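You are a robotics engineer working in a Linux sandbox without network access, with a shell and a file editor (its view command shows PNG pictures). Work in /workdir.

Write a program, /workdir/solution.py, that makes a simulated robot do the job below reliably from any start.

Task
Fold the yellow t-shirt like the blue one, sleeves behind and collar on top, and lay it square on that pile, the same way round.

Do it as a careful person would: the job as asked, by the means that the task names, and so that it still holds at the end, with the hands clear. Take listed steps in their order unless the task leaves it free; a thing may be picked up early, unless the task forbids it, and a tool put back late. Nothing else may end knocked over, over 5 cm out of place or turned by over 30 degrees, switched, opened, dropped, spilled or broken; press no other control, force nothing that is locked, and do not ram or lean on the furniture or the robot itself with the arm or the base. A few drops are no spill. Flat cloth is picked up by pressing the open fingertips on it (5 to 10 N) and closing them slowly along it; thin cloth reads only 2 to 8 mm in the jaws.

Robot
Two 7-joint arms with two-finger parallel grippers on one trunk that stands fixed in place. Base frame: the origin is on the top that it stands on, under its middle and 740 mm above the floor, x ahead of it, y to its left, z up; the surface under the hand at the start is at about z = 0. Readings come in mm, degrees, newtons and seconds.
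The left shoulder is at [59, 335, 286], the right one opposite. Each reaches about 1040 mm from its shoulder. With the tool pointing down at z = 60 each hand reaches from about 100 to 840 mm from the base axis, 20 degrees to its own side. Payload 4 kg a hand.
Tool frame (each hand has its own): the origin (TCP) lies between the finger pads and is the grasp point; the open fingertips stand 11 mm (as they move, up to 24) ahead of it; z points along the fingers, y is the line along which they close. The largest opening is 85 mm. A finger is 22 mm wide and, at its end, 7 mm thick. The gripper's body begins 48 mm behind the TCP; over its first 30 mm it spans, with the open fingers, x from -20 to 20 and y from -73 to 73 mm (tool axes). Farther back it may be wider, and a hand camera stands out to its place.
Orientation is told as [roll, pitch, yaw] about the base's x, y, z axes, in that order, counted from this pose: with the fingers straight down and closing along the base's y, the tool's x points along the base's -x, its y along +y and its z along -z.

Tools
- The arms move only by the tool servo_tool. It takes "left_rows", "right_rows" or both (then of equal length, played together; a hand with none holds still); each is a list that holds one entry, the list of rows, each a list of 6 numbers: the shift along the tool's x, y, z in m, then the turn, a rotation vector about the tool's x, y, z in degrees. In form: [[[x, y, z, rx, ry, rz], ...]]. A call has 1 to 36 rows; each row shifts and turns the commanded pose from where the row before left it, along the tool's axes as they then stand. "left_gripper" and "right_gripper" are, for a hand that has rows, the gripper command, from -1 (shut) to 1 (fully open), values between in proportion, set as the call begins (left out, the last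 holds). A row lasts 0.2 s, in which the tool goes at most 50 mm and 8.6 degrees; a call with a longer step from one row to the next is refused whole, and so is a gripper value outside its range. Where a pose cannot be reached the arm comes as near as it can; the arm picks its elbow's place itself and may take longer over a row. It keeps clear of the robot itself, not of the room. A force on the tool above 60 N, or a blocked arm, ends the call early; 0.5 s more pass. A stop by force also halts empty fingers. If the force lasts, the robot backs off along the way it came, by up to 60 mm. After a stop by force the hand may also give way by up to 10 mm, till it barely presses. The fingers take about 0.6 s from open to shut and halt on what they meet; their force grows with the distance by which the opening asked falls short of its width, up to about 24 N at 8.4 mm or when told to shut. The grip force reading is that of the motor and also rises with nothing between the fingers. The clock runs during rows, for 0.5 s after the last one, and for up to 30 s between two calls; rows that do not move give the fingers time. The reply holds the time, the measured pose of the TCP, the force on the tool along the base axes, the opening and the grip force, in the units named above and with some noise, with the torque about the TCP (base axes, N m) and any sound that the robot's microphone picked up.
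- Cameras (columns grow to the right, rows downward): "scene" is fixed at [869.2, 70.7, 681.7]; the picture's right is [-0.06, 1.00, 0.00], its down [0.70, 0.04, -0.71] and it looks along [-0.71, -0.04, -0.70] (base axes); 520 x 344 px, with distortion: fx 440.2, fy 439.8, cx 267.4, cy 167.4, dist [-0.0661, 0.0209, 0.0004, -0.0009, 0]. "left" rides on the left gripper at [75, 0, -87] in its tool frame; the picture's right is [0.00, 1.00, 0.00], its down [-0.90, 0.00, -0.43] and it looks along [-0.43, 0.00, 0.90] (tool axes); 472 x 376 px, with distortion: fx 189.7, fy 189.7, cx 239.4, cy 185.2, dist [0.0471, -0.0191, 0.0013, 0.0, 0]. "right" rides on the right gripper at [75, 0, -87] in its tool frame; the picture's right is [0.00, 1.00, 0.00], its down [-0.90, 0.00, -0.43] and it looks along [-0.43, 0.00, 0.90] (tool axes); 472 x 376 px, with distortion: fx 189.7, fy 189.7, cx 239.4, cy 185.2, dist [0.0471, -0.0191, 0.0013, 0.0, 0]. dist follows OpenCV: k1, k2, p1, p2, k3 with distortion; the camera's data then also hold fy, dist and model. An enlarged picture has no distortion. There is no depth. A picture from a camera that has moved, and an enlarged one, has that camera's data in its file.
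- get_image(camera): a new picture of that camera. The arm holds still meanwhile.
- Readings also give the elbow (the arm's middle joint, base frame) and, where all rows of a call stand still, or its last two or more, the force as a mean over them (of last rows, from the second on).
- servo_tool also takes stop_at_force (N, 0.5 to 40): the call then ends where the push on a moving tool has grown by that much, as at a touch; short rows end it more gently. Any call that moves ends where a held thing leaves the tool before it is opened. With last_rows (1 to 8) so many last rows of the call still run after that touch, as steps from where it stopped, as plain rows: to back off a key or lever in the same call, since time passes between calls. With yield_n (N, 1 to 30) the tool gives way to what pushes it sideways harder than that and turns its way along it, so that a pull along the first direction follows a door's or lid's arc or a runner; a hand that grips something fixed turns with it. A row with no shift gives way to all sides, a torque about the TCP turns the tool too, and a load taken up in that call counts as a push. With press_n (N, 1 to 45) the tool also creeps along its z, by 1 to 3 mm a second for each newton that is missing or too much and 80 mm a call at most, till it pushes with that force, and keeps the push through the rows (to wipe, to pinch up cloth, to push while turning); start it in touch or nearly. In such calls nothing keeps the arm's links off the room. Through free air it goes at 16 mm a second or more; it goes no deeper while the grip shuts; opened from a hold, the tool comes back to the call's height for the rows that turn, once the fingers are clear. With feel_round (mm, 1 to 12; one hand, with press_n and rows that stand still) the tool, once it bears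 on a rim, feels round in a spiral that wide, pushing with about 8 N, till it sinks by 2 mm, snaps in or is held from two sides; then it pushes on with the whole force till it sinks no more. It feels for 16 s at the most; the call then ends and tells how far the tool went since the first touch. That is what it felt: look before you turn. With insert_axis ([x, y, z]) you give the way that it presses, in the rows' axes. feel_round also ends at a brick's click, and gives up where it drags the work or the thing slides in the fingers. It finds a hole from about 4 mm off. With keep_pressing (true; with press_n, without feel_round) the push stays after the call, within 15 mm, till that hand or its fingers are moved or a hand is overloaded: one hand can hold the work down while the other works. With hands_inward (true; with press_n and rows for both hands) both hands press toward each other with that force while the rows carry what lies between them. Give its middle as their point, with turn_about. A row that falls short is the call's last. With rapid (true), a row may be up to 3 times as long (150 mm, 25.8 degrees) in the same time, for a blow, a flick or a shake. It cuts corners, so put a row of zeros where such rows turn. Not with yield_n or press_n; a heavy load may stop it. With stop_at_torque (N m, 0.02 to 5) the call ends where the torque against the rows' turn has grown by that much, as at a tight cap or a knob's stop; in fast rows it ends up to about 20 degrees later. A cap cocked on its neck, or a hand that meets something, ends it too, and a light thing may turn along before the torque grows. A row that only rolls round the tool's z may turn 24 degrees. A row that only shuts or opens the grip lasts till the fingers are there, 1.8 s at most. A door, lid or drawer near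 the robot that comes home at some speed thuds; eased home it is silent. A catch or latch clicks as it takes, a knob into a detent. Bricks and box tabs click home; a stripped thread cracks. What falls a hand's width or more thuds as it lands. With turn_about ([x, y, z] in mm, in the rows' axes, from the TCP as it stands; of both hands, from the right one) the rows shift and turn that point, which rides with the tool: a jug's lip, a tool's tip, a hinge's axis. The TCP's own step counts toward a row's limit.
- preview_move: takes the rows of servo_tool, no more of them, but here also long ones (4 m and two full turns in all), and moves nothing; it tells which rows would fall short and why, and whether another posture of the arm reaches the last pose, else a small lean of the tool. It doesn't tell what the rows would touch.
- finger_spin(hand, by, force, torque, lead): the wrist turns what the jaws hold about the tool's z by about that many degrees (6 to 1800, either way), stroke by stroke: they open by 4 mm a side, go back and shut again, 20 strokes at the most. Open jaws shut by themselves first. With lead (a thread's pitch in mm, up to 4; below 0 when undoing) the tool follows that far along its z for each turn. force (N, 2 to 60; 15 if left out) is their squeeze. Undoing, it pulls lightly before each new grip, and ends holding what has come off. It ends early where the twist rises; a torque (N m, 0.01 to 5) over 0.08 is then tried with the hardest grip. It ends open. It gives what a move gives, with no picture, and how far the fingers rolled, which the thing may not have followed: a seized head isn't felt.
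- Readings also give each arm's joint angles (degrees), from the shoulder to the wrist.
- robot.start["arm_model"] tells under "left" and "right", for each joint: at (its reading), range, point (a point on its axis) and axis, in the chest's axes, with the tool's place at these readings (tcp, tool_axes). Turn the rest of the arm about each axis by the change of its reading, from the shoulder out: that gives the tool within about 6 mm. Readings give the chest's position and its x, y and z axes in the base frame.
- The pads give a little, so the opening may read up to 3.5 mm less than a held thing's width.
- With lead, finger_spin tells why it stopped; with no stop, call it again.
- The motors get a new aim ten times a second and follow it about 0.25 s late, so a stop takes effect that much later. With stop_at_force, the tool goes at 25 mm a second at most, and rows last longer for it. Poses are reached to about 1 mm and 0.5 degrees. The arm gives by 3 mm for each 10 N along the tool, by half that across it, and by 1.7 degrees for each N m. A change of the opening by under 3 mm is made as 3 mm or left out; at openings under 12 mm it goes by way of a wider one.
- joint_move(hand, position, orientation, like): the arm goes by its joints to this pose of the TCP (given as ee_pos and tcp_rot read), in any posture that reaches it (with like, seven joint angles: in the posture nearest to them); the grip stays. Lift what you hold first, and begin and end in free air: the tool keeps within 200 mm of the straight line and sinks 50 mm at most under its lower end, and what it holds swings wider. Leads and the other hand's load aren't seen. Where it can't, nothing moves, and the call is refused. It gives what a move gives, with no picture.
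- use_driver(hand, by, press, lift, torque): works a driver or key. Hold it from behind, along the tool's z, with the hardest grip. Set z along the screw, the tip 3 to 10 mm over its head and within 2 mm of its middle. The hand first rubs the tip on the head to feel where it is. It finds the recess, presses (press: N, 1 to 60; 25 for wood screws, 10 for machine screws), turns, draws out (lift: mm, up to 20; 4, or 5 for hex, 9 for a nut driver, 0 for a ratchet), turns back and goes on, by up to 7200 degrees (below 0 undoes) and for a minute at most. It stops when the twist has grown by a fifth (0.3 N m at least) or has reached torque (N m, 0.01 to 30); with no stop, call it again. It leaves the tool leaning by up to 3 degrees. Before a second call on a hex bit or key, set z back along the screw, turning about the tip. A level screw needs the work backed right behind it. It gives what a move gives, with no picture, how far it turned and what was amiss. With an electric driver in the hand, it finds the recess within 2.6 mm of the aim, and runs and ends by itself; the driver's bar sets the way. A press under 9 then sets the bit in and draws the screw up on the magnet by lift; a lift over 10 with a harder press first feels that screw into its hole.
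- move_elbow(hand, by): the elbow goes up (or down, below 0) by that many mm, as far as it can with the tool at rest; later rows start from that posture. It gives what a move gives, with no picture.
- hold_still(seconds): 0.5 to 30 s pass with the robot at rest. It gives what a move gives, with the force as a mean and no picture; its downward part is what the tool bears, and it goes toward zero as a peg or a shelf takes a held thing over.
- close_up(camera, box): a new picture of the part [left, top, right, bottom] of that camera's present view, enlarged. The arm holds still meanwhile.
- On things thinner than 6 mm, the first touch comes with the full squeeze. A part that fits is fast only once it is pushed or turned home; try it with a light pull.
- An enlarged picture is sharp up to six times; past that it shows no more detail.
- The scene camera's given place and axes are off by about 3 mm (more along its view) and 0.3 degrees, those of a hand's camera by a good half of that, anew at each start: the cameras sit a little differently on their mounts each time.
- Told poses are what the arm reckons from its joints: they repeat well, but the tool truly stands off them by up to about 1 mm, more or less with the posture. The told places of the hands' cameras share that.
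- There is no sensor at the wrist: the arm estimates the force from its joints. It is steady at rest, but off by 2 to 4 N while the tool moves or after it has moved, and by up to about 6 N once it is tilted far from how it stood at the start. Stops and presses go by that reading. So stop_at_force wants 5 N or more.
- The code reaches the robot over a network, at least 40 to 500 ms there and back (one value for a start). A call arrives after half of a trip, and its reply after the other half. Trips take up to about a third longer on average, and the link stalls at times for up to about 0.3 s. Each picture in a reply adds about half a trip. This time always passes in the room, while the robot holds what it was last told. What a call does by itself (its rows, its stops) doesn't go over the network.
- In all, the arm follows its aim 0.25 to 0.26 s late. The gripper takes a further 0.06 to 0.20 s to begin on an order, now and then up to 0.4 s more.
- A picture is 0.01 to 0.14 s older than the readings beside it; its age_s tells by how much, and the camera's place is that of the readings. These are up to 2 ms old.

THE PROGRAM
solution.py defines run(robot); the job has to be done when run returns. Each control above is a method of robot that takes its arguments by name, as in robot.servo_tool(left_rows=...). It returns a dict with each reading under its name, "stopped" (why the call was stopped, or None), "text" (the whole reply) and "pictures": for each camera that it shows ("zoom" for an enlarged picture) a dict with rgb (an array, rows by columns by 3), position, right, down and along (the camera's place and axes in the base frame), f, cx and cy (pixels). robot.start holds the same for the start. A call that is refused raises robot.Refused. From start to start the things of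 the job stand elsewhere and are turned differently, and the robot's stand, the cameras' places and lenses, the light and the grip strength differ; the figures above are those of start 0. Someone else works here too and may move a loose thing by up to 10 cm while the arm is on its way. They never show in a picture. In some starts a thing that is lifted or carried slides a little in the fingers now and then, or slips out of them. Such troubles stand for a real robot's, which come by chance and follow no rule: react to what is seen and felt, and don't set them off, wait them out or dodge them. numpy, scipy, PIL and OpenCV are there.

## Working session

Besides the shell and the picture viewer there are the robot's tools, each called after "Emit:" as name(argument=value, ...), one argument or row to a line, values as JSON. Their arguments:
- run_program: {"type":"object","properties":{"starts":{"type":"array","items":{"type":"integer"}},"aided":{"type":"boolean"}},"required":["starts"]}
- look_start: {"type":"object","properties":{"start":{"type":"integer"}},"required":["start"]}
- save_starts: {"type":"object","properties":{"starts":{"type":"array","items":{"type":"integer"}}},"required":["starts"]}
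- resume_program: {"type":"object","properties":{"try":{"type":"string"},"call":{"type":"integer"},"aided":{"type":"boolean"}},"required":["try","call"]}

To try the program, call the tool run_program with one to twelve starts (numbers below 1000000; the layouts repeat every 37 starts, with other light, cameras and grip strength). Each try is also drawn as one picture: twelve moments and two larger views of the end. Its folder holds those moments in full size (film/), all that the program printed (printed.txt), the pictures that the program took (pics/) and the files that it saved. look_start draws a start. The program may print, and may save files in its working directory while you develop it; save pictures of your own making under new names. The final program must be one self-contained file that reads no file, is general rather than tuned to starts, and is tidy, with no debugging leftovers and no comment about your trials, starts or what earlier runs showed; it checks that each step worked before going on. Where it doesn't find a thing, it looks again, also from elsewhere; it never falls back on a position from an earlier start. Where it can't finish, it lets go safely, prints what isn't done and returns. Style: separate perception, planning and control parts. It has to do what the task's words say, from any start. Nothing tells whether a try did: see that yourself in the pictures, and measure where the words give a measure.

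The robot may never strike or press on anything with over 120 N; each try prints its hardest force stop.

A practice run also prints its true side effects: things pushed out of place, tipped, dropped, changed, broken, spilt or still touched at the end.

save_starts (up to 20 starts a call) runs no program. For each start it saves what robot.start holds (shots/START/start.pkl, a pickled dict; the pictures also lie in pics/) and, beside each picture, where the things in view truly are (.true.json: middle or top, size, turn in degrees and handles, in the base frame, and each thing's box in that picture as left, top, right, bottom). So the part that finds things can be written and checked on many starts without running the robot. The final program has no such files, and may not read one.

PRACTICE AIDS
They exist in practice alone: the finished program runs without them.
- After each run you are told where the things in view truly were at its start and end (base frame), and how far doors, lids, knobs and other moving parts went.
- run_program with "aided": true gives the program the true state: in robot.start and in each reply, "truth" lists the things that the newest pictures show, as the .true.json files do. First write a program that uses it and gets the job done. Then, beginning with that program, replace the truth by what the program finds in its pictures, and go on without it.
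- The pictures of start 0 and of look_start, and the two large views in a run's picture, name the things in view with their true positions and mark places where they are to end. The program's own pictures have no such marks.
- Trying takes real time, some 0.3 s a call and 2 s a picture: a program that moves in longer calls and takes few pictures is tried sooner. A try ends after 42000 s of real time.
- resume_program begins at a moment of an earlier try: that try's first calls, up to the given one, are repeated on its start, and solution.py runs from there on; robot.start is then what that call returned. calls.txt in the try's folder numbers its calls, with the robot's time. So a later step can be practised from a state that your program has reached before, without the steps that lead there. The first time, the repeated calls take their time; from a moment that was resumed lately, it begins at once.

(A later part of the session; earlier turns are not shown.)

```bash
cd /workdir && wc -l src/*.py && cat src/00_head.py src/10_see.py
```

```text
   99 src/00_head.py
  365 src/10_see.py
  254 src/20_arm.py
  147 src/30_moves.py
  170 src/35_choose.py
  155 src/40_arms.py
  301 src/50_job.py
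 1491 total
"""Fold the yellow t-shirt and lay it square on the pile of folded shirts.

The shirt is spread out, laid face down, folded at both sides and in half, and
turned over on to the pile. Every step starts from a new look at the shirt.
Lengths are in mm and angles in degrees, in the robot's base frame.
"""
from dataclasses import dataclass

import cv2
import numpy as np
from scipy.spatial import cKDTree
from scipy.spatial.transform import Rotation

HANDS = ("left", "right")

# Half the outline of the flat shirt: (across from the middle, along from the neck).
HALF_PATTERN = np.array([(52, 0), (140, 45), (238, 102), (205, 178), (158, 178), (158, 438)], float)
PATTERN = np.vstack([HALF_PATTERN, HALF_PATTERN[::-1] * (-1, 1)])
BODY_WIDTH, BODY_LENGTH, SLEEVE_SPAN = 316.0, 438.0, 476.0
FOLDED_WIDTH, FOLDED_LENGTH = 180.0, 220.0
PILE_SIZE, PILE_HEIGHT = np.array([189.0, 229.0]), 42.0
CORNERS = np.array([(-1, -1), (1, -1), (1, 1), (-1, 1)]) / 2
PILE_CORNERS = CORNERS * PILE_SIZE

# Where the robot stands on the table: middle and radius of its three feet.
FEET = (((59, 335), 50), ((59, -335), 50), ((0, 0), 45))


# ================================================================ geometry

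def length(v):
    return np.sqrt(np.einsum("...i,...i", v, v))[..., None]


def dot(a, b):
    return (a * b).sum(-1, keepdims=True)


def cross(a, b):
    return a[..., [1, 2, 0]] * b[..., [2, 0, 1]] - a[..., [2, 0, 1]] * b[..., [1, 2, 0]]


def unit(v):
    return v / np.maximum(length(v), 1e-9)


def distance(a, b):
    return float(np.linalg.norm(np.subtract(a, b)))


def left_of(v):
    return np.stack([-v[..., 1], v[..., 0]], -1)


def direction(angle):
    return np.stack([np.cos(np.radians(angle)), np.sin(np.radians(angle))], -1)


def bearing(v):
    return np.degrees(np.arctan2(v[..., 1], v[..., 0]))


def nearest_turn(angle, reference):
    return angle + 360 * np.round((reference - angle) / 360)


def dense(polygon, spacing):
    """Points all round a polygon."""
    return np.vstack([np.linspace(a, b, int(distance(a, b) / spacing) + 1, endpoint=False)
                      for a, b in zip(polygon, np.roll(polygon, -1, 0))])


def mirrored(points):
    return np.vstack([points, np.array(points) * (-1, 1)]).astype(float)


@dataclass
class Frame:
    """Axes of a shirt on the table: v runs from the neck to the hem, u across."""
    origin: np.ndarray
    angle: float

    @property
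    def v(self):
        return direction(self.angle)

    @property
    def u(self):
        return left_of(self.v)

    def world(self, uv):
        return self.origin + np.asarray(uv, float) @ np.array([self.u, self.v])

    def local(self, xy):
        return (xy - self.origin) @ np.array([self.u, self.v]).T

    def moved(self, u, v, turn=0.0):
        return Frame(self.world((u, v)), self.angle + turn)


# ================================================================ perception

def project(picture, points):
    """Pixel columns and rows of points; far outside the picture where they are not in view."""
    ray = points - np.asarray(picture["position"])
    depth = ray @ np.asarray(picture["along"])
    x, y = (ray @ np.asarray(picture[axis]) / np.maximum(depth, 1) for axis in ("right", "down"))
    r2 = x * x + y * y
    k1, k2, p1, p2, k3 = picture.get("dist", (0,) * 5)
    gain = 1 + k1 * r2 + k2 * r2 ** 2 + k3 * r2 ** 3
    column = (x * gain + 2 * p1 * x * y + p2 * (r2 + 2 * x * x)) * picture["f"] + picture["cx"]
    row = (y * gain + p1 * (r2 + 2 * y * y) + 2 * p2 * x * y) * picture.get("fy", picture["f"]) + picture["cy"]
    unseen = (depth <= 1) | (r2 > 2.8)
    return np.where(unseen, -999, column), np.where(unseen, -999, row)


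def at_height(xy, height):
    return np.concatenate([xy, np.full(xy.shape[:-1] + (1,), float(height))], -1)


def spread(mask, cells):
    """The mask grown, or shrunk for a negative number, by so many cells."""
    disc = cv2.getStructuringElement(cv2.MORPH_ELLIPSE, (2 * abs(int(cells)) + 1,) * 2)
    return (cv2.dilate if cells > 0 else cv2.erode)(mask.astype(np.uint8), disc) > 0


class Grid:
    """A square of the table top, cut into cells."""

    def __init__(self, centre, radius, cell):
        self.corner, self.cell = np.asarray(centre, float) - radius, cell
        steps = np.arange(int(2 * radius / cell)) * cell
        self.points = self.corner + np.stack(np.meshgrid(steps, steps), -1)

    def sample(self, picture, height):
        """The picture as seen from above on a level plane, and which cells it covers."""
        column, row = project(picture, at_height(self.points, height))
        rows, columns = picture["rgb"].shape[:2]
        seen = (column >= 1) & (column < columns - 2) & (row >= 1) & (row < picture.get("free_rows", rows) - 2)
        rgb = cv2.remap(picture["rgb"].astype(np.float32), column.astype(np.float32), row.astype(np.float32),
                        cv2.INTER_LINEAR, borderMode=cv2.BORDER_REPLICATE)
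        return rgb, seen

    def fill(self, polygon):
        mask = np.zeros(self.points.shape[:2], np.uint8)
        cells = np.round((polygon - self.corner) / self.cell * 16).astype(np.int32)
        return cv2.fillPoly(mask, [cells], 1, shift=4) > 0

    def outlines(self, mask):
        """Outlines of the patches in a mask, the largest first."""
        found = cv2.findContours(mask.astype(np.uint8), cv2.RETR_EXTERNAL, cv2.CHAIN_APPROX_NONE)[0]
        return [c[:, 0] * self.cell + self.corner for c in sorted(found, key=cv2.contourArea, reverse=True)]

    def read(self, values, xy):
        cells = np.clip(np.round((xy - self.corner) / self.cell).astype(int), 0, len(values) - 1)
        return values[cells[..., 1], cells[..., 0]]


def area(outline):
    return cv2.contourArea(outline.astype(np.float32))


def middle(outline):
    m = cv2.moments(outline.astype(np.float32))
    return np.array([m["m10"], m["m01"]]) / m["m00"] if m["m00"] else outline.mean(0)


class Colours:
    """Cloth colours in a top view, judged against the table's colour in the same view."""

    def __init__(self, rgb, region):
        red, green, blue = np.moveaxis(np.log(cv2.GaussianBlur(rgb, (0, 0), 0.9) + 4), -1, 0)
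        warmth = red - blue
        hue = (green - blue) / np.maximum(warmth, 0.3)
        lit = region & (warmth > 0.3) & (hue > 0.4) & (red > np.log(30))
        if lit.sum() < 50:
            lit = np.ones_like(region)
        wood = lit & (hue <= np.percentile(hue[lit], 25) + 0.12)
        for _ in range(2):
            wood = lit & (hue <= np.median(hue[wood]) + 0.1)
        hue = hue - np.median(hue[wood])
        self.warmth = warmth - np.median(warmth[wood])
        self.brightness = green - np.median(green[wood])
        shade = np.maximum(-0.5 - self.brightness, 0)
        self.yellow = region & (hue > 0.115 + 0.04 * shade) & (self.warmth > -0.2) & (self.brightness > -1.5)
        self.blue = region & (self.warmth < -0.75) & (self.brightness > -1.6)
        self.red = region & (red - green > np.median((red - green)[wood]) + 0.33) & (self.brightness > -1.5)


def find_table(pictures, pile_corners):
    """The convex outline of the table ahead of the robot, or None.

    Seen from above on the table's plane, two pictures from different places
    agree on the table and on its edges, but not on the floor beyond them.
    """
    grid = Grid((350, 0), 850, 4.0)
    details, darks = [], []
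    usable = grid.points[..., 0] > 40
    for picture in pictures:
        rgb, seen = grid.sample(picture, 0)
        level = np.log(rgb[..., 0] + rgb[..., 1] + 16)
        details.append(cv2.GaussianBlur(level, (0, 0), 1.2) - cv2.GaussianBlur(level, (0, 0), 5))
        colours = Colours(rgb, seen & (length(grid.points - (300, 0))[..., 0] < 300))
        cloth = colours.yellow | spread(grid.fill(pile_corners), 3)
        darks.append(colours.brightness < -1)
        usable &= spread(seen, -3) & ~spread(spread(cloth, -8), 12)
    floor = (cv2.GaussianBlur(abs(details[0] - details[1]), (0, 0), 2) > 0.035) | darks[0] & darks[1]
    slopes = [-np.stack(np.gradient(detail)[::-1], -1) for detail in details]
    points, slopes = grid.points[usable], [slope[usable] for slope in slopes]

    standing = np.vstack([pile_corners, [foot for foot, _ in FEET]])
    lines = []
    for normal in direction(np.arange(-150, 151, 1.0)):
        steps = np.minimum(*(slope @ normal - abs(slope @ left_of(normal)) for slope in slopes))
        on_edge = steps > 0.008
        for beyond in (28, 48):
            on_edge[on_edge] = grid.read(floor, points[on_edge] + normal * beyond) | (steps[on_edge] > 0.024)
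        edge = np.zeros_like(usable)
        edge[usable] = on_edge
        votes = np.histogram(points[on_edge] @ normal, 250, (0, 1000), weights=steps[on_edge])[0]
        votes = np.convolve(votes, (1, 2, 1), "same")
        for peak in np.flatnonzero((votes > 1.2) & (votes >= np.roll(votes, 1)) & (votes > np.roll(votes, -1))):
            centre = normal * (peak * 4 + 2)
            if ((standing - centre) @ normal).max() < 10:
                along = centre + left_of(normal) * np.arange(-1000, 1000, 8.0)[:, None]
                along = along[grid.read(usable, along)]
                lines.append((votes[peak], centre, normal, along, grid.read(edge, along)))

    edges = []
    for share in (0.6, 0.5, 0.4, 0.3):
        for _, centre, normal, along, on_edge in sorted(lines, key=lambda line: -line[0]):
            inside = np.ones(len(along), bool)
            for other_centre, other_normal in edges:
                inside &= (along - other_centre) @ other_normal < -16
            if (on_edge & inside).sum() >= 7 / share and on_edge[inside].mean() > share:
                edges.append((centre, normal))
    polygon = np.array([(-40, -600), (1000, -600), (1000, 600), (-40, 600)], np.float32)
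    for centre, normal in edges:
        sheet = centre + np.array([(0, -3000), (0, 3000), (-3000, 3000), (-3000, -3000)]) @ [normal, left_of(normal)]
        polygon = cv2.intersectConvexConvex(polygon, sheet.astype(np.float32))[1][:, 0]
    return polygon.astype(float) if edges else None


def find_patches(pictures, colour, table=None):
    """Rough places of yellow or blue cloth, the likeliest first."""
    grid = Grid((200, 0), 900, 4.0)
    region = length(grid.points - (100, 0))[..., 0] < 850
    if table is not None:
        region &= spread(grid.fill(table), 10)
    for foot, radius in FEET:
        region &= length(grid.points - foot)[..., 0] > radius
    patches = []
    for picture in pictures:
        rgb, seen = grid.sample(picture, 35)
        colours = Colours(rgb, seen & region)
        mask = getattr(colours, colour) & (colours.brightness > (-0.3 if colour == "yellow" else -1.2))
        if colour == "blue":
            mask &= np.log((rgb[..., 2] + 4) / (rgb[..., 0] + 4)) > -0.1
        for patch in grid.outlines(spread(spread(spread(mask, 2), -9), 7))[:3]:
            if area(patch) > 6000:
                patches.append((middle(patch), min(area(patch), 40000)))
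    support = [sum(size for other, size in patches if distance(place, other) < 90) + own / 10 for place, own in patches]
    places = []
    for i in np.argsort(support)[::-1]:
        if all(distance(patches[i][0], place) > 120 for place in places):
            places.append(patches[i][0])
    return places


@dataclass
class Shirt:
    """The yellow shirt as one picture shows it."""
    outline: np.ndarray
    whole: bool  # none of it is out of view
    print_area: float  # of the red part of its chest print
    print_place: np.ndarray
    blue: np.ndarray  # points round it where the blue shirt shows


def see_shirt(picture, centre, radius, height=3.0, table=None):
    grid = Grid(centre, radius + 90, 1.5)
    rgb, seen = grid.sample(picture, height)
    colours = Colours(rgb, seen if table is None else seen & spread(grid.fill(table), 8))
    outlines = grid.outlines(spread(spread(spread(colours.yellow, -1), 3), -2))
    if not outlines or area(outlines[0]) < 5000:
        return None
    outline = outlines[0]
    inner = spread(grid.fill(cv2.convexHull(outline.astype(np.float32))[:, 0]), -3) & spread(grid.fill(outline), 14)
    printed = spread(spread(inner & colours.red, -1), 1)
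    seen[[0, -1]] = seen[:, [0, -1]] = False
    return Shirt(outline, grid.read(spread(seen, -3), outline).all(), printed.sum() * grid.cell ** 2,
                 grid.points[printed].mean(0) if printed.any() else middle(outline),
                 grid.points[spread(colours.blue & (colours.brightness > -1) & ~inner, -5) & spread(inner, 45)])


def fit_rectangle(outline, guess=None):
    """A frame at the middle of the outline's rectangle, and its size (across, along).

    The frame is turned like the guess, or else has v along the longer side.
    """
    centre, size, angle = cv2.minAreaRect(outline.astype(np.float32))
    frame = Frame(np.array(centre), angle + 90 * (round((guess.angle - angle) / 90) if guess else size[0] < size[1]))
    size = np.ptp(frame.local(outline), axis=0)
    for _ in range(2):
        u, v = frame.local(outline).T
        sides = [np.polyfit(v[k], u[k], 1) for k in ((abs(v) < 0.3 * size[1]) & (u * sign > 0) for sign in (-1, 1))]
        slope, shift = np.mean(sides, 0)
        size[0] = sides[1][1] - sides[0][1]
        frame = frame.moved(shift, 0, np.degrees(slope))
    u, v = frame.local(outline).T
    ends = [np.percentile(v[(abs(u) < 0.35 * size[0]) & (v * sign > 0)] * sign, 85) * sign for sign in (-1, 1)]
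    return frame.moved(0, np.mean(ends)), np.array([size[0], ends[1] - ends[0]])


def see_pile(picture, centre, radius):
    """The frame of the pile's top shirt, its origin in the middle and v pointing away from the collar, or None."""
    grid = Grid(centre, radius + 60, 1.5)
    rgb, seen = grid.sample(picture, PILE_HEIGHT - 3)
    colours = Colours(rgb, seen)
    outlines = grid.outlines(spread(spread(colours.blue, -2), 2))
    if not outlines or not 0.72 < area(outlines[0]) / (FOLDED_WIDTH * FOLDED_LENGTH) < 1.2:
        return None
    frame, size = fit_rectangle(outlines[0])
    if abs(size - (FOLDED_WIDTH, FOLDED_LENGTH)).max() > 20:
        return None
    # The shoulders cut the corners of the collar end.
    u, v = frame.local(outlines[0]).T
    squareness = [sum((u * side + v * end).max() for side in (-1, 1)) for end in (-1, 1)]
    return frame.moved(0, 0, 0 if squareness[1] > squareness[0] else 180)


def inset_point(outline, tip, depth):
    """The point so far inside the cloth from a tip of its outline."""
    grid = Grid(tip, 40, 2.0)
    near = grid.fill(outline) & (length(grid.points - tip)[..., 0] < 40)
    return tip + depth * unit(grid.points[near].mean(0) - tip) if near.any() else tip


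def find_tips(outline):
    """Corners that stick out of the cloth, each with the angle by which the outline turns there."""
    hull = cv2.approxPolyDP(cv2.convexHull(outline.astype(np.float32)), 9, True)[:, 0].astype(float)
    edges = unit(np.roll(hull, -1, 0) - hull)
    turns = np.degrees(np.arccos(np.clip(dot(edges, np.roll(edges, 1, 0))[:, 0], -1, 1)))
    return hull, turns


def find_hem(outline):
    """The hem's two corners and the direction from it into the shirt, or None."""
    found = []
    for angle in range(0, 360, 10):
        frame = Frame(middle(outline), angle)
        for _ in range(2):
            u, v = frame.local(outline).T
            end = v > v.max() - 70
            corners = np.array([outline[np.argmax(np.where(end, v + side * u, -np.inf))] for side in (-1, 1)])
            frame = Frame(corners.mean(0), bearing(corners[1] - corners[0]) - 90)
        width = distance(*corners)
        u, v = frame.local(outline).T
        edge = v[(abs(u) < width / 2 - 25) & (v > -70)]
        flanks = [u[(u * side > 0) & (abs(v + 65) < 35)] * side for side in (-1, 1)]
        if abs(width - BODY_WIDTH + 12) > 32 or len(edge) < 100 or min(map(len, flanks)) < 20:
            continue
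        flaws = sorted(abs(flank - width / 2).max() / 32 for flank in flanks)
        flaw = max(abs(edge).max() / 22, flaws[0], min(flaws[1], 2 * flaws[0] + abs(edge).max() / 20))
        if flaw < 1:
            found.append((flaw + min(flaws[1], 2) + abs(width - BODY_WIDTH + 6) / 30, corners, -frame.v))
    return min(found, key=lambda hem: hem[0])[1:] if found else None


def folded_pattern(sides=(), halved=False):
    """The shirt's outline once these sides, and perhaps the lower half, are folded over."""
    low = (-FOLDED_WIDTH / 2 if -1 in sides else -np.inf, -np.inf)
    high = (FOLDED_WIDTH / 2 if 1 in sides else np.inf, FOLDED_LENGTH if halved else np.inf)
    return np.clip(dense(PATTERN, 10), low, high)


def match(outline, pattern, frame):
    """The frame, from a first guess, that lays the pattern on the outline, and the offset at each pattern point."""
    points = dense(pattern, 5)
    tree = cKDTree(outline)
    frame = Frame(frame.origin + middle(outline) - middle(frame.world(pattern)), frame.angle)
    for _ in range(25):
        placed = frame.world(points)
        gaps, nearest = tree.query(placed)
        weights = 1 / (1 + (gaps / 8) ** 2)
        centre = weights @ placed / weights.sum()
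        pull, arms = outline[nearest] - placed, placed - centre
        turn = np.degrees(weights @ dot(left_of(arms), pull)[:, 0] / (weights @ dot(arms, arms)[:, 0]))
        swung = Frame(centre, 0).local(frame.origin)
        frame = Frame(Frame(centre, turn).world(swung) + weights @ pull / weights.sum(), frame.angle + turn)
    uv = frame.local(outline)
    gaps = np.concatenate([tree.query(frame.world(points))[0], cKDTree(points).query(uv)[0]])
    return frame, np.vstack([points, uv]), gaps


def fit_pattern(outline, sides, guess):
    """The shirt's frame with these sides folded, and its worst flaw as a share of what may pass.

    The tip of a sleeve that is not yet folded may be turned under: the fold takes it along.
    """
    frame, uv, gaps = match(outline, folded_pattern(sides), guess)
    on_sleeve = (abs(uv[:, 0]) > BODY_WIDTH / 2 - 12) & (uv[:, 1] < 215) & ~np.isin(np.sign(uv[:, 0]), sides)
    allowed = np.where(on_sleeve, 76 if sides else 64, 28 if sides else 24)
    return frame, max(np.percentile(gaps[~on_sleeve], 80) / (12 if sides else 10), (gaps / allowed).max())


def like_a_hem(outline, one, other):
    """Whether the outline runs straight from one tip to the other, about as far as the hem is wide."""
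    gaps = cKDTree(outline).query(np.linspace(one, other, 20))[0]
    return 225 < distance(one, other) < BODY_WIDTH + 20 and gaps.max() < 14


def tip_pairs(outline, held=(), keep_one=False):
    """Pairs of points to lift the shirt by, the best first: far apart or like a hem's corners, and not both just held."""
    tips, turns = find_tips(outline)
    points = np.array([inset_point(outline, tip, 17) for tip in tips])
    old = [any(distance(tip, place) < 60 for place in held) for tip in tips]
    opened = area(outline) > BODY_LENGTH * BODY_WIDTH / 2
    pairs = [(distance(tips[i], tips[j]) + (turns[i] + turns[j]) * (2 if len(held) else 0.1)
              + 400 * (opened and min(turns[i], turns[j]) > 55 and like_a_hem(outline, tips[i], tips[j]))
              - (0, -150 if keep_one else 250, 900)[old[i] + old[j]], i, j)
             for i in range(len(tips)) for j in range(i) if distance(points[i], points[j]) > 140]
    return [points[[i, j]] for _, i, j in sorted(pairs, reverse=True)]


def side_points(outline, frame, side):
    """Where to pinch the sleeve and the hem corner of one side, as (distance from the middle, v)."""
    uv = frame.local(outline) * (side, 1)
    sleeve = uv[np.argmax(np.where(uv[:, 1] < 230, uv @ (1, -0.36), -np.inf))]
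    return sleeve + (-15, 8), uv[np.argmax(uv @ (1, 1))] + (-8, -11)


def hem_of_strip(outline, frame):
    """Once both sides are folded: the hem's middle (u), half the distance of two hands on it, and its v.

    Last comes how far the outer layer of cloth ends short of the inner one, which shows as a step in the outline.
    """
    u, v = frame.local(outline).T
    end = u[v > v.max() - 50]
    centre, width = (end.max() + end.min()) / 2, np.ptp(end)
    hem = np.median(v[(v > v.max() - 25) & (abs(u - centre) < width / 2 - 10)])
    step = hem - max(v[(u - centre) * side > width / 2 - 6].max() for side in (-1, 1))
    return centre, width / 2 - 10, hem, min(step, 30) if step > 12 else 0


def see_folded(outline, guess):
    """The folded shirt's frame, turned like the guess, its size, and its flaws as a share of what may pass."""
    try:
        frame, size = fit_rectangle(outline, guess)
    except (TypeError, IndexError):
        return guess, None, np.inf
    sticking_out = (abs(frame.local(outline)) - size / 2).max()
    return frame, size, max(abs(size - PILE_SIZE).max() / 24, sticking_out / 15, (1 - area(outline) / size.prod()) / 0.12)


def lies_as_before(picture, outline, point, height, table):
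    """Whether the cloth round the point still keeps to the outline."""
    grid = Grid(point, 220, 2.5)
    rgb, seen = grid.sample(picture, height)
    seen &= grid.fill(table) | spread(grid.fill(outline), 30) & (height > PILE_HEIGHT)
    colours = Colours(rgb, seen)
    before = grid.fill(outline)
    changed = colours.yellow & ~spread(before, 6) | spread(before, -6) & ~spread(colours.yellow | colours.red, 3)
    return (changed & seen & (length(grid.points - point)[..., 0] < 55)).sum() * grid.cell ** 2 < 500
```

```bash
cd /workdir && cat src/20_arm.py src/30_moves.py
```

```text
# ================================================================ planning: what the arms can do
# A pose is (x, y, z of the fingertips, heading of the hand's camera, lean toward x, lean toward y).

SHOULDER = {"left": np.array([59.0, 335.0, 286.0]), "right": np.array([59.0, -335.0, 286.0])}
UPPER_ARM, FOREARM, HAND, FINGER = 421.0, 314.0, 310.0, 24.0
JOINT_LOW = np.array([-175, -126, -175, 2, -175, -117, -175.0])
JOINT_HIGH = np.array([175, 126, 175, 145, 175, 117, 175.0])
JOINT_MARGIN = np.array([30, 20, 30, 7, 30, 14, 25.0])
JOINT_SIGN = {"left": np.array([-1, 1, 1, 1, 1, 1, 1.0]), "right": np.array([1, 1, -1, 1, -1, 1, -1.0])}
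ELBOW_SWIVELS = np.array([-65, -32, 0, 32, 65.0])
SIDE_LEANS = (-18, 0, 18)
PARK = {"left": np.array([380, 520, 300, 0, 0, 0.0]), "right": np.array([380, -520, 300, 0, 0, 0.0])}
# An arm is a chain of balls from the shoulder to the fingers; the slack covers the model's error.
BALL_RADIUS = np.array([52, 50, 50, 50, 46, 46, 46, 46, 46, 46, 42, 34, 22, 22, 16.0])
BALL_SLACK = np.array([8, 15, 22, 30, 25, 20, 12, 6, 5, 4, 3, 3, 3, 3, 3.0])
FEASIBLE = 9.0  # highest cost of a plan that is carried out
UP = np.array([0, 0, 1.0])


def tool_axes(pose):
    lean = np.radians(pose[..., 4:6])
    angle, toward, heading = length(lean), unit(lean), direction(pose[..., 3])
    share = dot(heading, toward)
    z = np.concatenate([toward * np.sin(angle), -np.cos(angle)], -1)
    x = np.concatenate([heading + toward * share * (np.cos(angle) - 1), share * np.sin(angle)], -1)
    return x, cross(z, x), z


def azimuth(hand, pose):
    return bearing(pose[..., :2] - SHOULDER[hand][:2])


def elbow_and_wrist(hand, pose, swivel=0.0):
    wrist = pose[..., :3] - tool_axes(pose)[2] * (HAND + FINGER)
    out = unit(wrist - SHOULDER[hand])
    span = np.clip(length(wrist - SHOULDER[hand]), 120, UPPER_ARM + FOREARM - 1)
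    up = unit(UP - out * out[..., 2:])
    up = up * np.cos(np.radians(swivel)) + cross(out, up) * np.sin(np.radians(swivel))
    ahead = (UPPER_ARM ** 2 - FOREARM ** 2 + span ** 2) / (2 * span)
    return SHOULDER[hand] + out * ahead + up * np.sqrt(np.maximum(UPPER_ARM ** 2 - ahead ** 2, 0)), wrist


def strain(hand, pose):
    """How far a pose lies outside the arm's easy range of stretch and wrist bend."""
    elbow, wrist = elbow_and_wrist(hand, pose)
    span = length(wrist - SHOULDER[hand])[..., 0]
    bend = np.degrees(np.arccos(np.clip(dot(unit(wrist - elbow), tool_axes(pose)[2])[..., 0], -1, 1)))
    return (np.maximum(span - 712, 0) + np.maximum(280 - span, 0) + 3 * np.maximum(bend - 102, 0)
            + 5 * np.maximum(length(pose[..., 4:6])[..., 0] - 62, 0))


def lean_into_reach(hand, poses, level):
    """The poses with the least lean added that brings them in reach, and a cost for each.

    Poses marked level only lean about the line of closing, so that both fingers meet the table,
    and the fingertips' lower corner then takes the place of their middle.
    """
    outward, heading = unit(poses[:, :2] - SHOULDER[hand][:2]), direction(poses[:, 3])
    toward = np.where(level[:, None], heading * np.where(dot(heading, outward) < 0, -1, 1), outward)
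    leans = np.arange(-40, 61, 2.0)
    options = np.repeat(poses[:, None], len(leans), 1)
    options[..., 4:6] += toward[:, None] * leans[:, None]
    strains = strain(hand, options)
    rows, best = np.arange(len(poses)), np.argmin(strains + 0.1 * abs(leans), -1)
    poses = options[rows, best]
    lean = length(poses[:, 4:])
    poses[level, :3] += np.hstack([unit(poses[:, 4:]) * np.minimum(lean / 2, 7), 10 * np.sin(np.radians(lean))])[level]
    return poses, 0.3 * strains[rows, best] + np.where(level, lean[:, 0] / 20, leans[best] / 32) ** 2


def joints_for(hand, pose, swivel=0.0):
    def turn(a, b, axis):
        return np.degrees(np.arctan2(dot(cross(a, b), axis), dot(a, b)))

    elbow, wrist = elbow_and_wrist(hand, pose, swivel)
    _, y, z = tool_axes(pose)
    upper, fore = unit(elbow - SHOULDER[hand]), unit(wrist - elbow)
    axis4, axis2, axis6 = unit(cross(upper, fore)), unit(cross(UP, upper)), unit(cross(fore, z))
    axis2 = axis2 * np.where(dot(axis2, axis4) < 0, -1, 1)
    axis6 = axis6 * np.where(dot(axis6, axis4) < -0.3, -1, 1)
    return np.concatenate([turn(np.array([0, 1.0, 0]), axis2, UP), turn(UP, upper, axis2), turn(axis2, axis4, upper),
                           turn(upper, fore, axis4), turn(axis4, axis6, fore), turn(fore, z, axis6),
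                           turn(axis6, -y, z)], -1)


def forward(hand, joints):
    """Fingertip point, tool axes, and a point and the axis of each joint."""
    cos, sin = np.cos(np.radians(joints))[..., None], np.sin(np.radians(joints))[..., None]
    x, y, z = (np.zeros(joints.shape[:-1] + (3,)) + axis for axis in np.eye(3))
    point, points, axes = x * 0 + SHOULDER[hand], [], []
    for i in range(7):
        point = point + z * {3: UPPER_ARM, 5: FOREARM}.get(i, 0)
        points.append(point)
        axes.append(y if i % 2 else z)
        c, s = cos[..., i, :], sin[..., i, :]
        if i % 2:
            z, x = z * c + x * s, x * c - z * s
        else:
            x, y = x * c + y * s, y * c - x * s
    return point + z * (HAND + FINGER), (-x, -y, z), np.stack(points, -2), np.stack(axes, -2)


def follow(hand, joints, poses):
    """The joint angles along the poses when the arm follows them with the least joint motion."""
    course = []
    for pose in np.moveaxis(poses, -2, 0):
        goal = tool_axes(pose)
        for _ in range(2):
            tip, tool, points, axes = forward(hand, joints)
            error = np.concatenate([(pose[..., :3] - tip) / 1000, sum(map(cross, tool, goal)) / 2], -1)
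            effect = np.concatenate([cross(axes, (tip[..., None, :] - points) / 1000), axes], -1)
            damped = np.swapaxes(effect, -1, -2) @ effect + 1e-4 * np.eye(6)
            joints = joints + np.degrees(effect @ np.linalg.solve(damped, error[..., None]))[..., 0]
        course.append(joints)
    return np.stack(course, -2)


def balls(hand, joints):
    tip, (x, y, z), points, _ = forward(hand, joints)
    shoulder, elbow, wrist = SHOULDER[hand], points[..., 3, :], points[..., 5, :]
    quarters = (0.25, 0.5, 0.75, 1)
    return np.stack([shoulder + (elbow - shoulder) * q for q in quarters] + [elbow + (wrist - elbow) * q for q in quarters]
                    + [wrist + z * 80, wrist + z * 150, wrist + z * 215, tip - z * 125 + x * 75,
                       tip - z * 75 + y * 40, tip - z * 75 - y * 40, tip - z * 20], -2)


def crowding(gap, wanted):
    return 4 * np.maximum(1 - gap / wanted, 0) ** 2 + 0.3 * np.maximum(-gap, 0)


def room_cost(arm):
    """How close an arm comes to the trunk, the arms' feet and the table."""
    cost = crowding(length(arm[..., :2])[..., 0] - BALL_RADIUS - 25, BALL_SLACK + 15).max(-1)
    for shoulder in SHOULDER.values():
        offset = arm[..., 8:, :] - shoulder
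        offset[..., 2] = np.maximum(offset[..., 2] - 20, 0)
        cost = cost + crowding(length(offset)[..., 0] - BALL_RADIUS[8:] - 62, 20).max(-1)
    return cost + crowding(arm[..., :14, 2] - BALL_RADIUS[:14] * 0.8, np.repeat([120, 8], 7)).max(-1)


def pair_cost(arm, other):
    """How close two arms come to each other."""
    gap = length(arm[..., :, None, :] - other[..., None, :, :])[..., 0] - BALL_RADIUS[:, None] - BALL_RADIUS
    return crowding(gap, BALL_SLACK[:, None] + BALL_SLACK + 8).max((-1, -2))


def joint_cost(joints):
    return crowding(np.minimum(joints - JOINT_LOW, JOINT_HIGH - joints), JOINT_MARGIN).max(-1)


@dataclass
class Plan:
    """Poses for each hand that takes part, and the joint angles to begin with."""
    cost: float
    poses: dict
    joints: dict

    @property
    def rating(self):
        """The cost as it counts in a sum over several moves."""
        return self.cost ** 2 / 4 if self.cost <= FEASIBLE else 60 + self.cost

    def part(self, first, last=None):
        return {hand: poses[first:last] for hand, poses in self.poses.items()}


def postures(hand, track, level, steps, start=None):
    """The ways for one arm to follow a track: poses, first joint angles, balls and costs at each step.

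    With start, the present pose and joint angles, the arm goes on from there.
    """
    swivels = np.zeros(1) if start else ELBOW_SWIVELS
    poses, costs = [], []
    for side_lean in SIDE_LEANS:
        leaning = track.copy()
        leaning[:, 4:] += direction(track[:, 3]) * side_lean
        leaning, cost = lean_into_reach(hand, leaning, level)
        for flip in (180 * round((start[0][3] - track[0, 3]) / 180),) if start else (0, 180):
            turned = leaning + (0, 0, 0, flip, 0, 0)
            if start:
                turned[0] = start[0]
            else:
                twist = turned[:, 3] - np.unwrap(azimuth(hand, turned), period=360)
                turned[:, 3] -= 360 * np.round((twist.max() + twist.min()) / 720)
            poses += [turned] * len(swivels)
            costs += list((cost.max() + cost.mean()) / 2 + (swivels / 90) ** 2 + (side_lean / 40) ** 2)
    poses = np.array(poses)
    before = np.minimum(steps.astype(int), len(track) - 2)
    share = (steps - before)[:, None]
    first = np.tile(start[1], (len(poses), 1)) if start else joints_for(
        hand, poses[:, 0], np.resize(swivels, len(poses))[:, None])
    course = follow(hand, first, poses[:, before] * (1 - share) + poses[:, before + 1] * share)
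    arm = balls(hand, course)
    jumps = abs(np.diff(course, axis=1, prepend=course[:, :1])).max(-1)
    cost = (room_cost(arm) + joint_cost(course) + 0.5 * crowding(abs(course[..., 5]), 15)
            + 0.1 * np.maximum(jumps - 25, 0) + np.array(costs)[:, None])
    return poses, course[:, 0], arm, np.nan_to_num(cost, nan=1e6)


def plan_tracks(tracks, level, starts=None):
    """The best hands and postures for one or two tracks of poses.

    With starts, a dict by hand in the order of the tracks, the arms go on from where they are.
    """
    strides = np.diff(tracks, axis=1)
    counts = np.maximum(length(strides[..., :3]) / 80, length(strides[..., 3:]) / 18).max(0)[:, 0].astype(int) + 1
    steps = np.concatenate([[0]] + [i + np.arange(1, n + 1) / n for i, n in enumerate(counts)])
    orders = [tuple(starts)] if starts else [HANDS, HANDS[::-1]] if len(tracks) == 2 else [("left",), ("right",)]

    def crossing(hands):
        return sum(length(track[:, :2] - SHOULDER[hand][:2]).mean() for hand, track in zip(hands, tracks))

    best = Plan(np.inf, {}, {})
    for hands in sorted(orders, key=crossing):
        if len(hands) == 2 and crossing(hands) > min(map(crossing, orders)) + 0.8 * distance(*tracks[:, 0, :2]):
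            continue
        ways = [postures(hand, track, level, steps, starts and starts[hand]) for hand, track in zip(hands, tracks)]
        alone = ways[0][3] if len(hands) == 1 else ways[0][3][:, None] + ways[1][3]
        ranking = np.argsort(alone.max(-1), axis=None)[:360]
        for batch in np.array_split(ranking, len(ranking) // 20 + 1):
            picks = np.unravel_index(batch, alone.shape[:-1])
            cost = alone[picks]
            if cost[0].max() > best.cost:
                break
            if len(hands) == 2:
                cost = cost + pair_cost(ways[0][2][picks[0]], ways[1][2][picks[1]])
            i = np.nanargmin(cost.max(-1))
            if cost[i].max() < best.cost:
                best = Plan(float(cost[i].max()), {h: way[0][pick[i]] for h, way, pick in zip(hands, ways, picks)},
                            {h: way[1][pick[i]] for h, way, pick in zip(hands, ways, picks)})
    return best


def viewpoints(target, away):
    """Hands and poses, the best first, that see the target point from above and from so far away."""
    found = []
    for hand in HANDS:
        outward = unit(target[:2] - SHOULDER[hand][:2])
        twist, lean, side = (a.ravel() for a in np.meshgrid((-90, -45, 0, 45, 90), np.arange(-30, 46, 3), (-12, 0, 12)))
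        poses = np.zeros((len(lean), 6))
        poses[:, 3] = bearing(outward) + twist
        poses[:, 4:] = outward * lean[:, None] + left_of(outward) * side[:, None]
        x, _, z = tool_axes(poses)
        sight = unit(z - 0.1 * x)
        poses[:, :3] = target - sight * away - x * 75 + z * (87 + FINGER)
        joints = joints_for(hand, poses)
        arm = balls(hand, joints)
        other = HANDS[hand == "left"]
        cost = (np.degrees(np.arccos(-sight[:, 2])) / 6 + abs(twist) / 90 + 0.3 * strain(hand, poses) + room_cost(arm)
                + joint_cost(joints) + pair_cost(arm, balls(other, joints_for(other, PARK[other]))))
        found.append((np.nanmin(cost) + distance(target[:2], SHOULDER[hand][:2]) / 150, hand, poses[np.nanargmin(cost)]))
    return [(hand, pose) for _, hand, pose in sorted(found, key=lambda entry: entry[0])]


# ================================================================ planning: moves with the cloth

HOVER = 170.0  # height above a pinch from which the hands come down
HEM_HALF = BODY_WIDTH / 2 - 9  # half the distance of the hands on the hem
SLEEVE_HALF = SLEEVE_SPAN / 2 - 10  # the same on the sleeves, and the most on any two tips
SHORT_RUN = 280.0  # length of a lay that only puts the shirt down between two grasps
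PINCH, RELEASE = 2, -6  # places of the pinch and of the first pose of letting go in a move's plan


@dataclass
class Move:
    """Pinch the cloth at the first poses of the tracks, carry it along them and let go at the last."""
    tracks: np.ndarray  # hand, step, pose
    stride: float = 45.0  # longest step in one row
    opening: float = 34.0  # of the fingers before the pinch
    sweep: np.ndarray = None  # stroke of the opening fingers that wipes the cloth off them
    opens_out: bool = False  # it is worth finishing even with one hand

    def plan(self, starts=None):
        """Adds two poses that come down, unless the hands already hold the cloth, and six that let go and leave."""
        tracks = []
        for track in self.tracks:
            end = track[-1]
            if self.sweep is None:
                leave = [end - np.r_[tool_axes(end)[2] * back, 0, 0, 0] for back in (1, 3, 6, 25, 55)]
            else:
                leave = [end + np.r_[self.sweep * share, rise, 0, 0, 0]
                         for share, rise in ((0, -1), (0.05, -2), (0.4, -3), (1, -3), (1.1, 25))]
            above = np.r_[leave[-1][:2], end[2] + HOVER, end[3], end[4:] / 2]
            approach = [] if starts else [track[0] + (0, 0, rise, 0, 0, 0) for rise in (HOVER, 30)]
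            tracks.append([*approach, *track, *leave, above])
        level = np.zeros(len(tracks[0]), bool)
        level[1:PINCH + 1] = not starts
        level[RELEASE - 1:-1] = self.sweep is not None
        return plan_tracks(np.array(tracks), level, starts)


def grip(centre, angle, half, height, lean=0.0):
    """Two hands side by side, or one for half = 0, closing along the angle and leaning back against it."""
    along, across = direction(angle), left_of(direction(angle))
    splay = 0.25 * max(110 - half, 0)
    return [[*(centre + across * side * half), height, angle + 90, *(-along * lean - across * side * splay)]
            for side in ((1, -1) if half else (0,))]


def tracks_of(grips):
    return np.swapaxes(np.array(grips, float), 0, 1)


def turns_to(angle, start, period=360):
    """The ways to count an angle that the hands can turn to from the start."""
    options = angle + period * (np.round((start - angle) / period) + np.arange(-1, 2))
    return options[abs(options - start) <= 0.58 * period + 15]


def swing_over(start, start_angle, end, end_angle, half, height, lean=0.0):
    """Grips that carry hanging cloth from one place to another, turning it where the arms have most room."""
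    turn = end_angle - start_angle
    pull = min(abs(turn) / 120 + 0.2, 0.8)
    via = (start + end) / 2 * (1 - pull) + np.array([390.0, 0]) * pull
    return [grip((1 - t) ** 2 * start + 2 * t * (1 - t) * (2 * via - (start + end) / 2) + t * t * end,
                 start_angle + turn * t, half, height, lean * t) for t in (0.25, 0.5, 0.75, 1)]


def drape(frame, angle, half, hang, run):
    """Grips that lay cloth hanging so far down over a run from the frame's origin along its v."""
    steps = ((-7, hang + 17), (18, 0.1 * hang + 0.9 * run - 28), (0.59 * run, 0.49 * run), (run, 8))
    return [grip(frame.world((0, v)), angle, half, height) for v, height in steps]


def pull_out(point, height, inward, frame):
    """Lift the shirt by one point and put it down in the frame."""
    angle = bearing(inward)
    grips = [grip(point, angle, 0, height), grip(point, angle, 0, height + 110), grip(point + inward * 60, angle, 0, 350),
             *drape(frame, angle, 0, 400, SHORT_RUN)]
    return Move(tracks_of(grips), stride=55, opens_out=True)


def short_lay(frame, angle, half):
    """Put down the shirt that hangs stretched between the hands."""
    return drape(frame, angle, half, SHORT_RUN + 15, SHORT_RUN)


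def spread_out(tips, frame, end_angle):
    """Lift the shirt by two tips, stretch it on the way to the first pose of a short lay, and put it down."""
    centre, angle, half = tips.mean(0), bearing(tips[0] - tips[1]) - 90, distance(*tips) / 2
    slack = min(half, SLEEVE_HALF - 40)
    grips = [grip(centre, angle, half, 0), grip(centre, angle, slack, 110), grip(centre, angle, max(slack, 125), 300),
             *swing_over(centre, angle, frame.world((0, -7)), end_angle, max(slack, 140), 380),
             *short_lay(frame, end_angle, SLEEVE_HALF)]
    return Move(tracks_of(grips), stride=55, opens_out=True)


def hem_lay(corners, inward, frame, end_angle, run):
    """Lift the shirt by its hem corners and lay it out in the frame."""
    centre, angle = corners.mean(0), bearing(inward)
    half = distance(*corners) / 2 - 6
    lifted = centre + inward * 110
    grips = [grip(centre + inward * 4, angle, half, 0), grip(centre + inward * 38, angle, min(half, HEM_HALF), 100),
             grip(lifted, angle, HEM_HALF, 330),
             *swing_over(lifted, angle, frame.world((0, -7)), end_angle, HEM_HALF, BODY_LENGTH + 27)[:-1],
             *drape(frame, end_angle, HEM_HALF, BODY_LENGTH, run)]
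    return Move(tracks_of(grips), stride=55, sweep=frame.v * 30, opens_out=True)


def side_fold(frame, side, sleeve=(222, 110), corner=(148, 427)):
    """Fold one side over on to the back, by its sleeve and its hem corner, given as (distance from the middle, v)."""
    outward = frame.u * side
    tracks = []
    for (u, v), crease in ((sleeve, FOLDED_WIDTH / 2 + 4), (corner, FOLDED_WIDTH / 2 + 1)):
        radius = u - crease - 4.5
        turns = np.radians([0, 25, 50, 75, 100, 125, 145, 165, 180])
        tracks.append([[*frame.world((side * (u - radius * (1 - np.cos(turn))), v)),
                        0.85 * radius * np.sin(turn) + 16 * turn / np.pi, bearing(outward) + 90,
                        *(outward * 30 * (turn / np.pi) ** 1.5)] for turn in turns])
    return Move(np.array(tracks))


def half_fold(frame, middle_u=0.0, half=78.0, hem=BODY_LENGTH + 5, step=0.0):
    """Fold the hem up to the collar; where its layers end a step apart, the fingers take so much more."""
    start, end = hem - 6 - step / 2, 2 * (FOLDED_LENGTH + 13) - hem + 22 + step
    radius = (start - end) / 2
    return Move(tracks_of([
        grip(frame.world((middle_u * (1 - turn / np.pi), start - radius * (1 - np.cos(turn)))), frame.angle + 180, half,
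             0.7 * radius * np.sin(turn) + 24 * turn / np.pi, 30 * (turn / np.pi) ** 1.5)
        for turn in np.radians(np.arange(0, 181, 20))]), stride=48, opening=34 + step)


def carry(frame, fold, half, pile, face_up, touch, hang_lean, end_lean):
    """Lift the folded shirt by its fold and lay it face up on the pile, collar first.

    Face up it is taken from the pile, face down from the table.
    """
    angle, sense, base = frame.angle + 180, -1 if face_up else 1, PILE_HEIGHT * face_up
    end_angle = nearest_turn(pile.angle + 180 * face_up, angle)
    collar_end = pile.moved(0, -fold / 2)
    grips = [grip(frame.world((0, fold - back)), angle, half, base + height)
             for back, height in ((12, 1), (25, 60), (90, 180), (150, 270))]
    if not face_up:
        grips += swing_over(frame.world((0, fold - 150)), angle, collar_end.world((0, touch)), end_angle, half,
                            PILE_HEIGHT + 250, hang_lean)
    steps = ((touch, 250, 0), (touch, 178, 0), (touch + 35, 165, 0.1), (110, 115, 0.4), (fold - 47, 60, 0.8), (fold - 21, 16, 1))
    grips += [grip(collar_end.world((0, v)), end_angle, half, PILE_HEIGHT + height,
                   sense * (hang_lean + (end_lean - hang_lean) * share)) for v, height, share in steps[not face_up:]]
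    return Move(tracks_of(grips), stride=40, opening=40)
```

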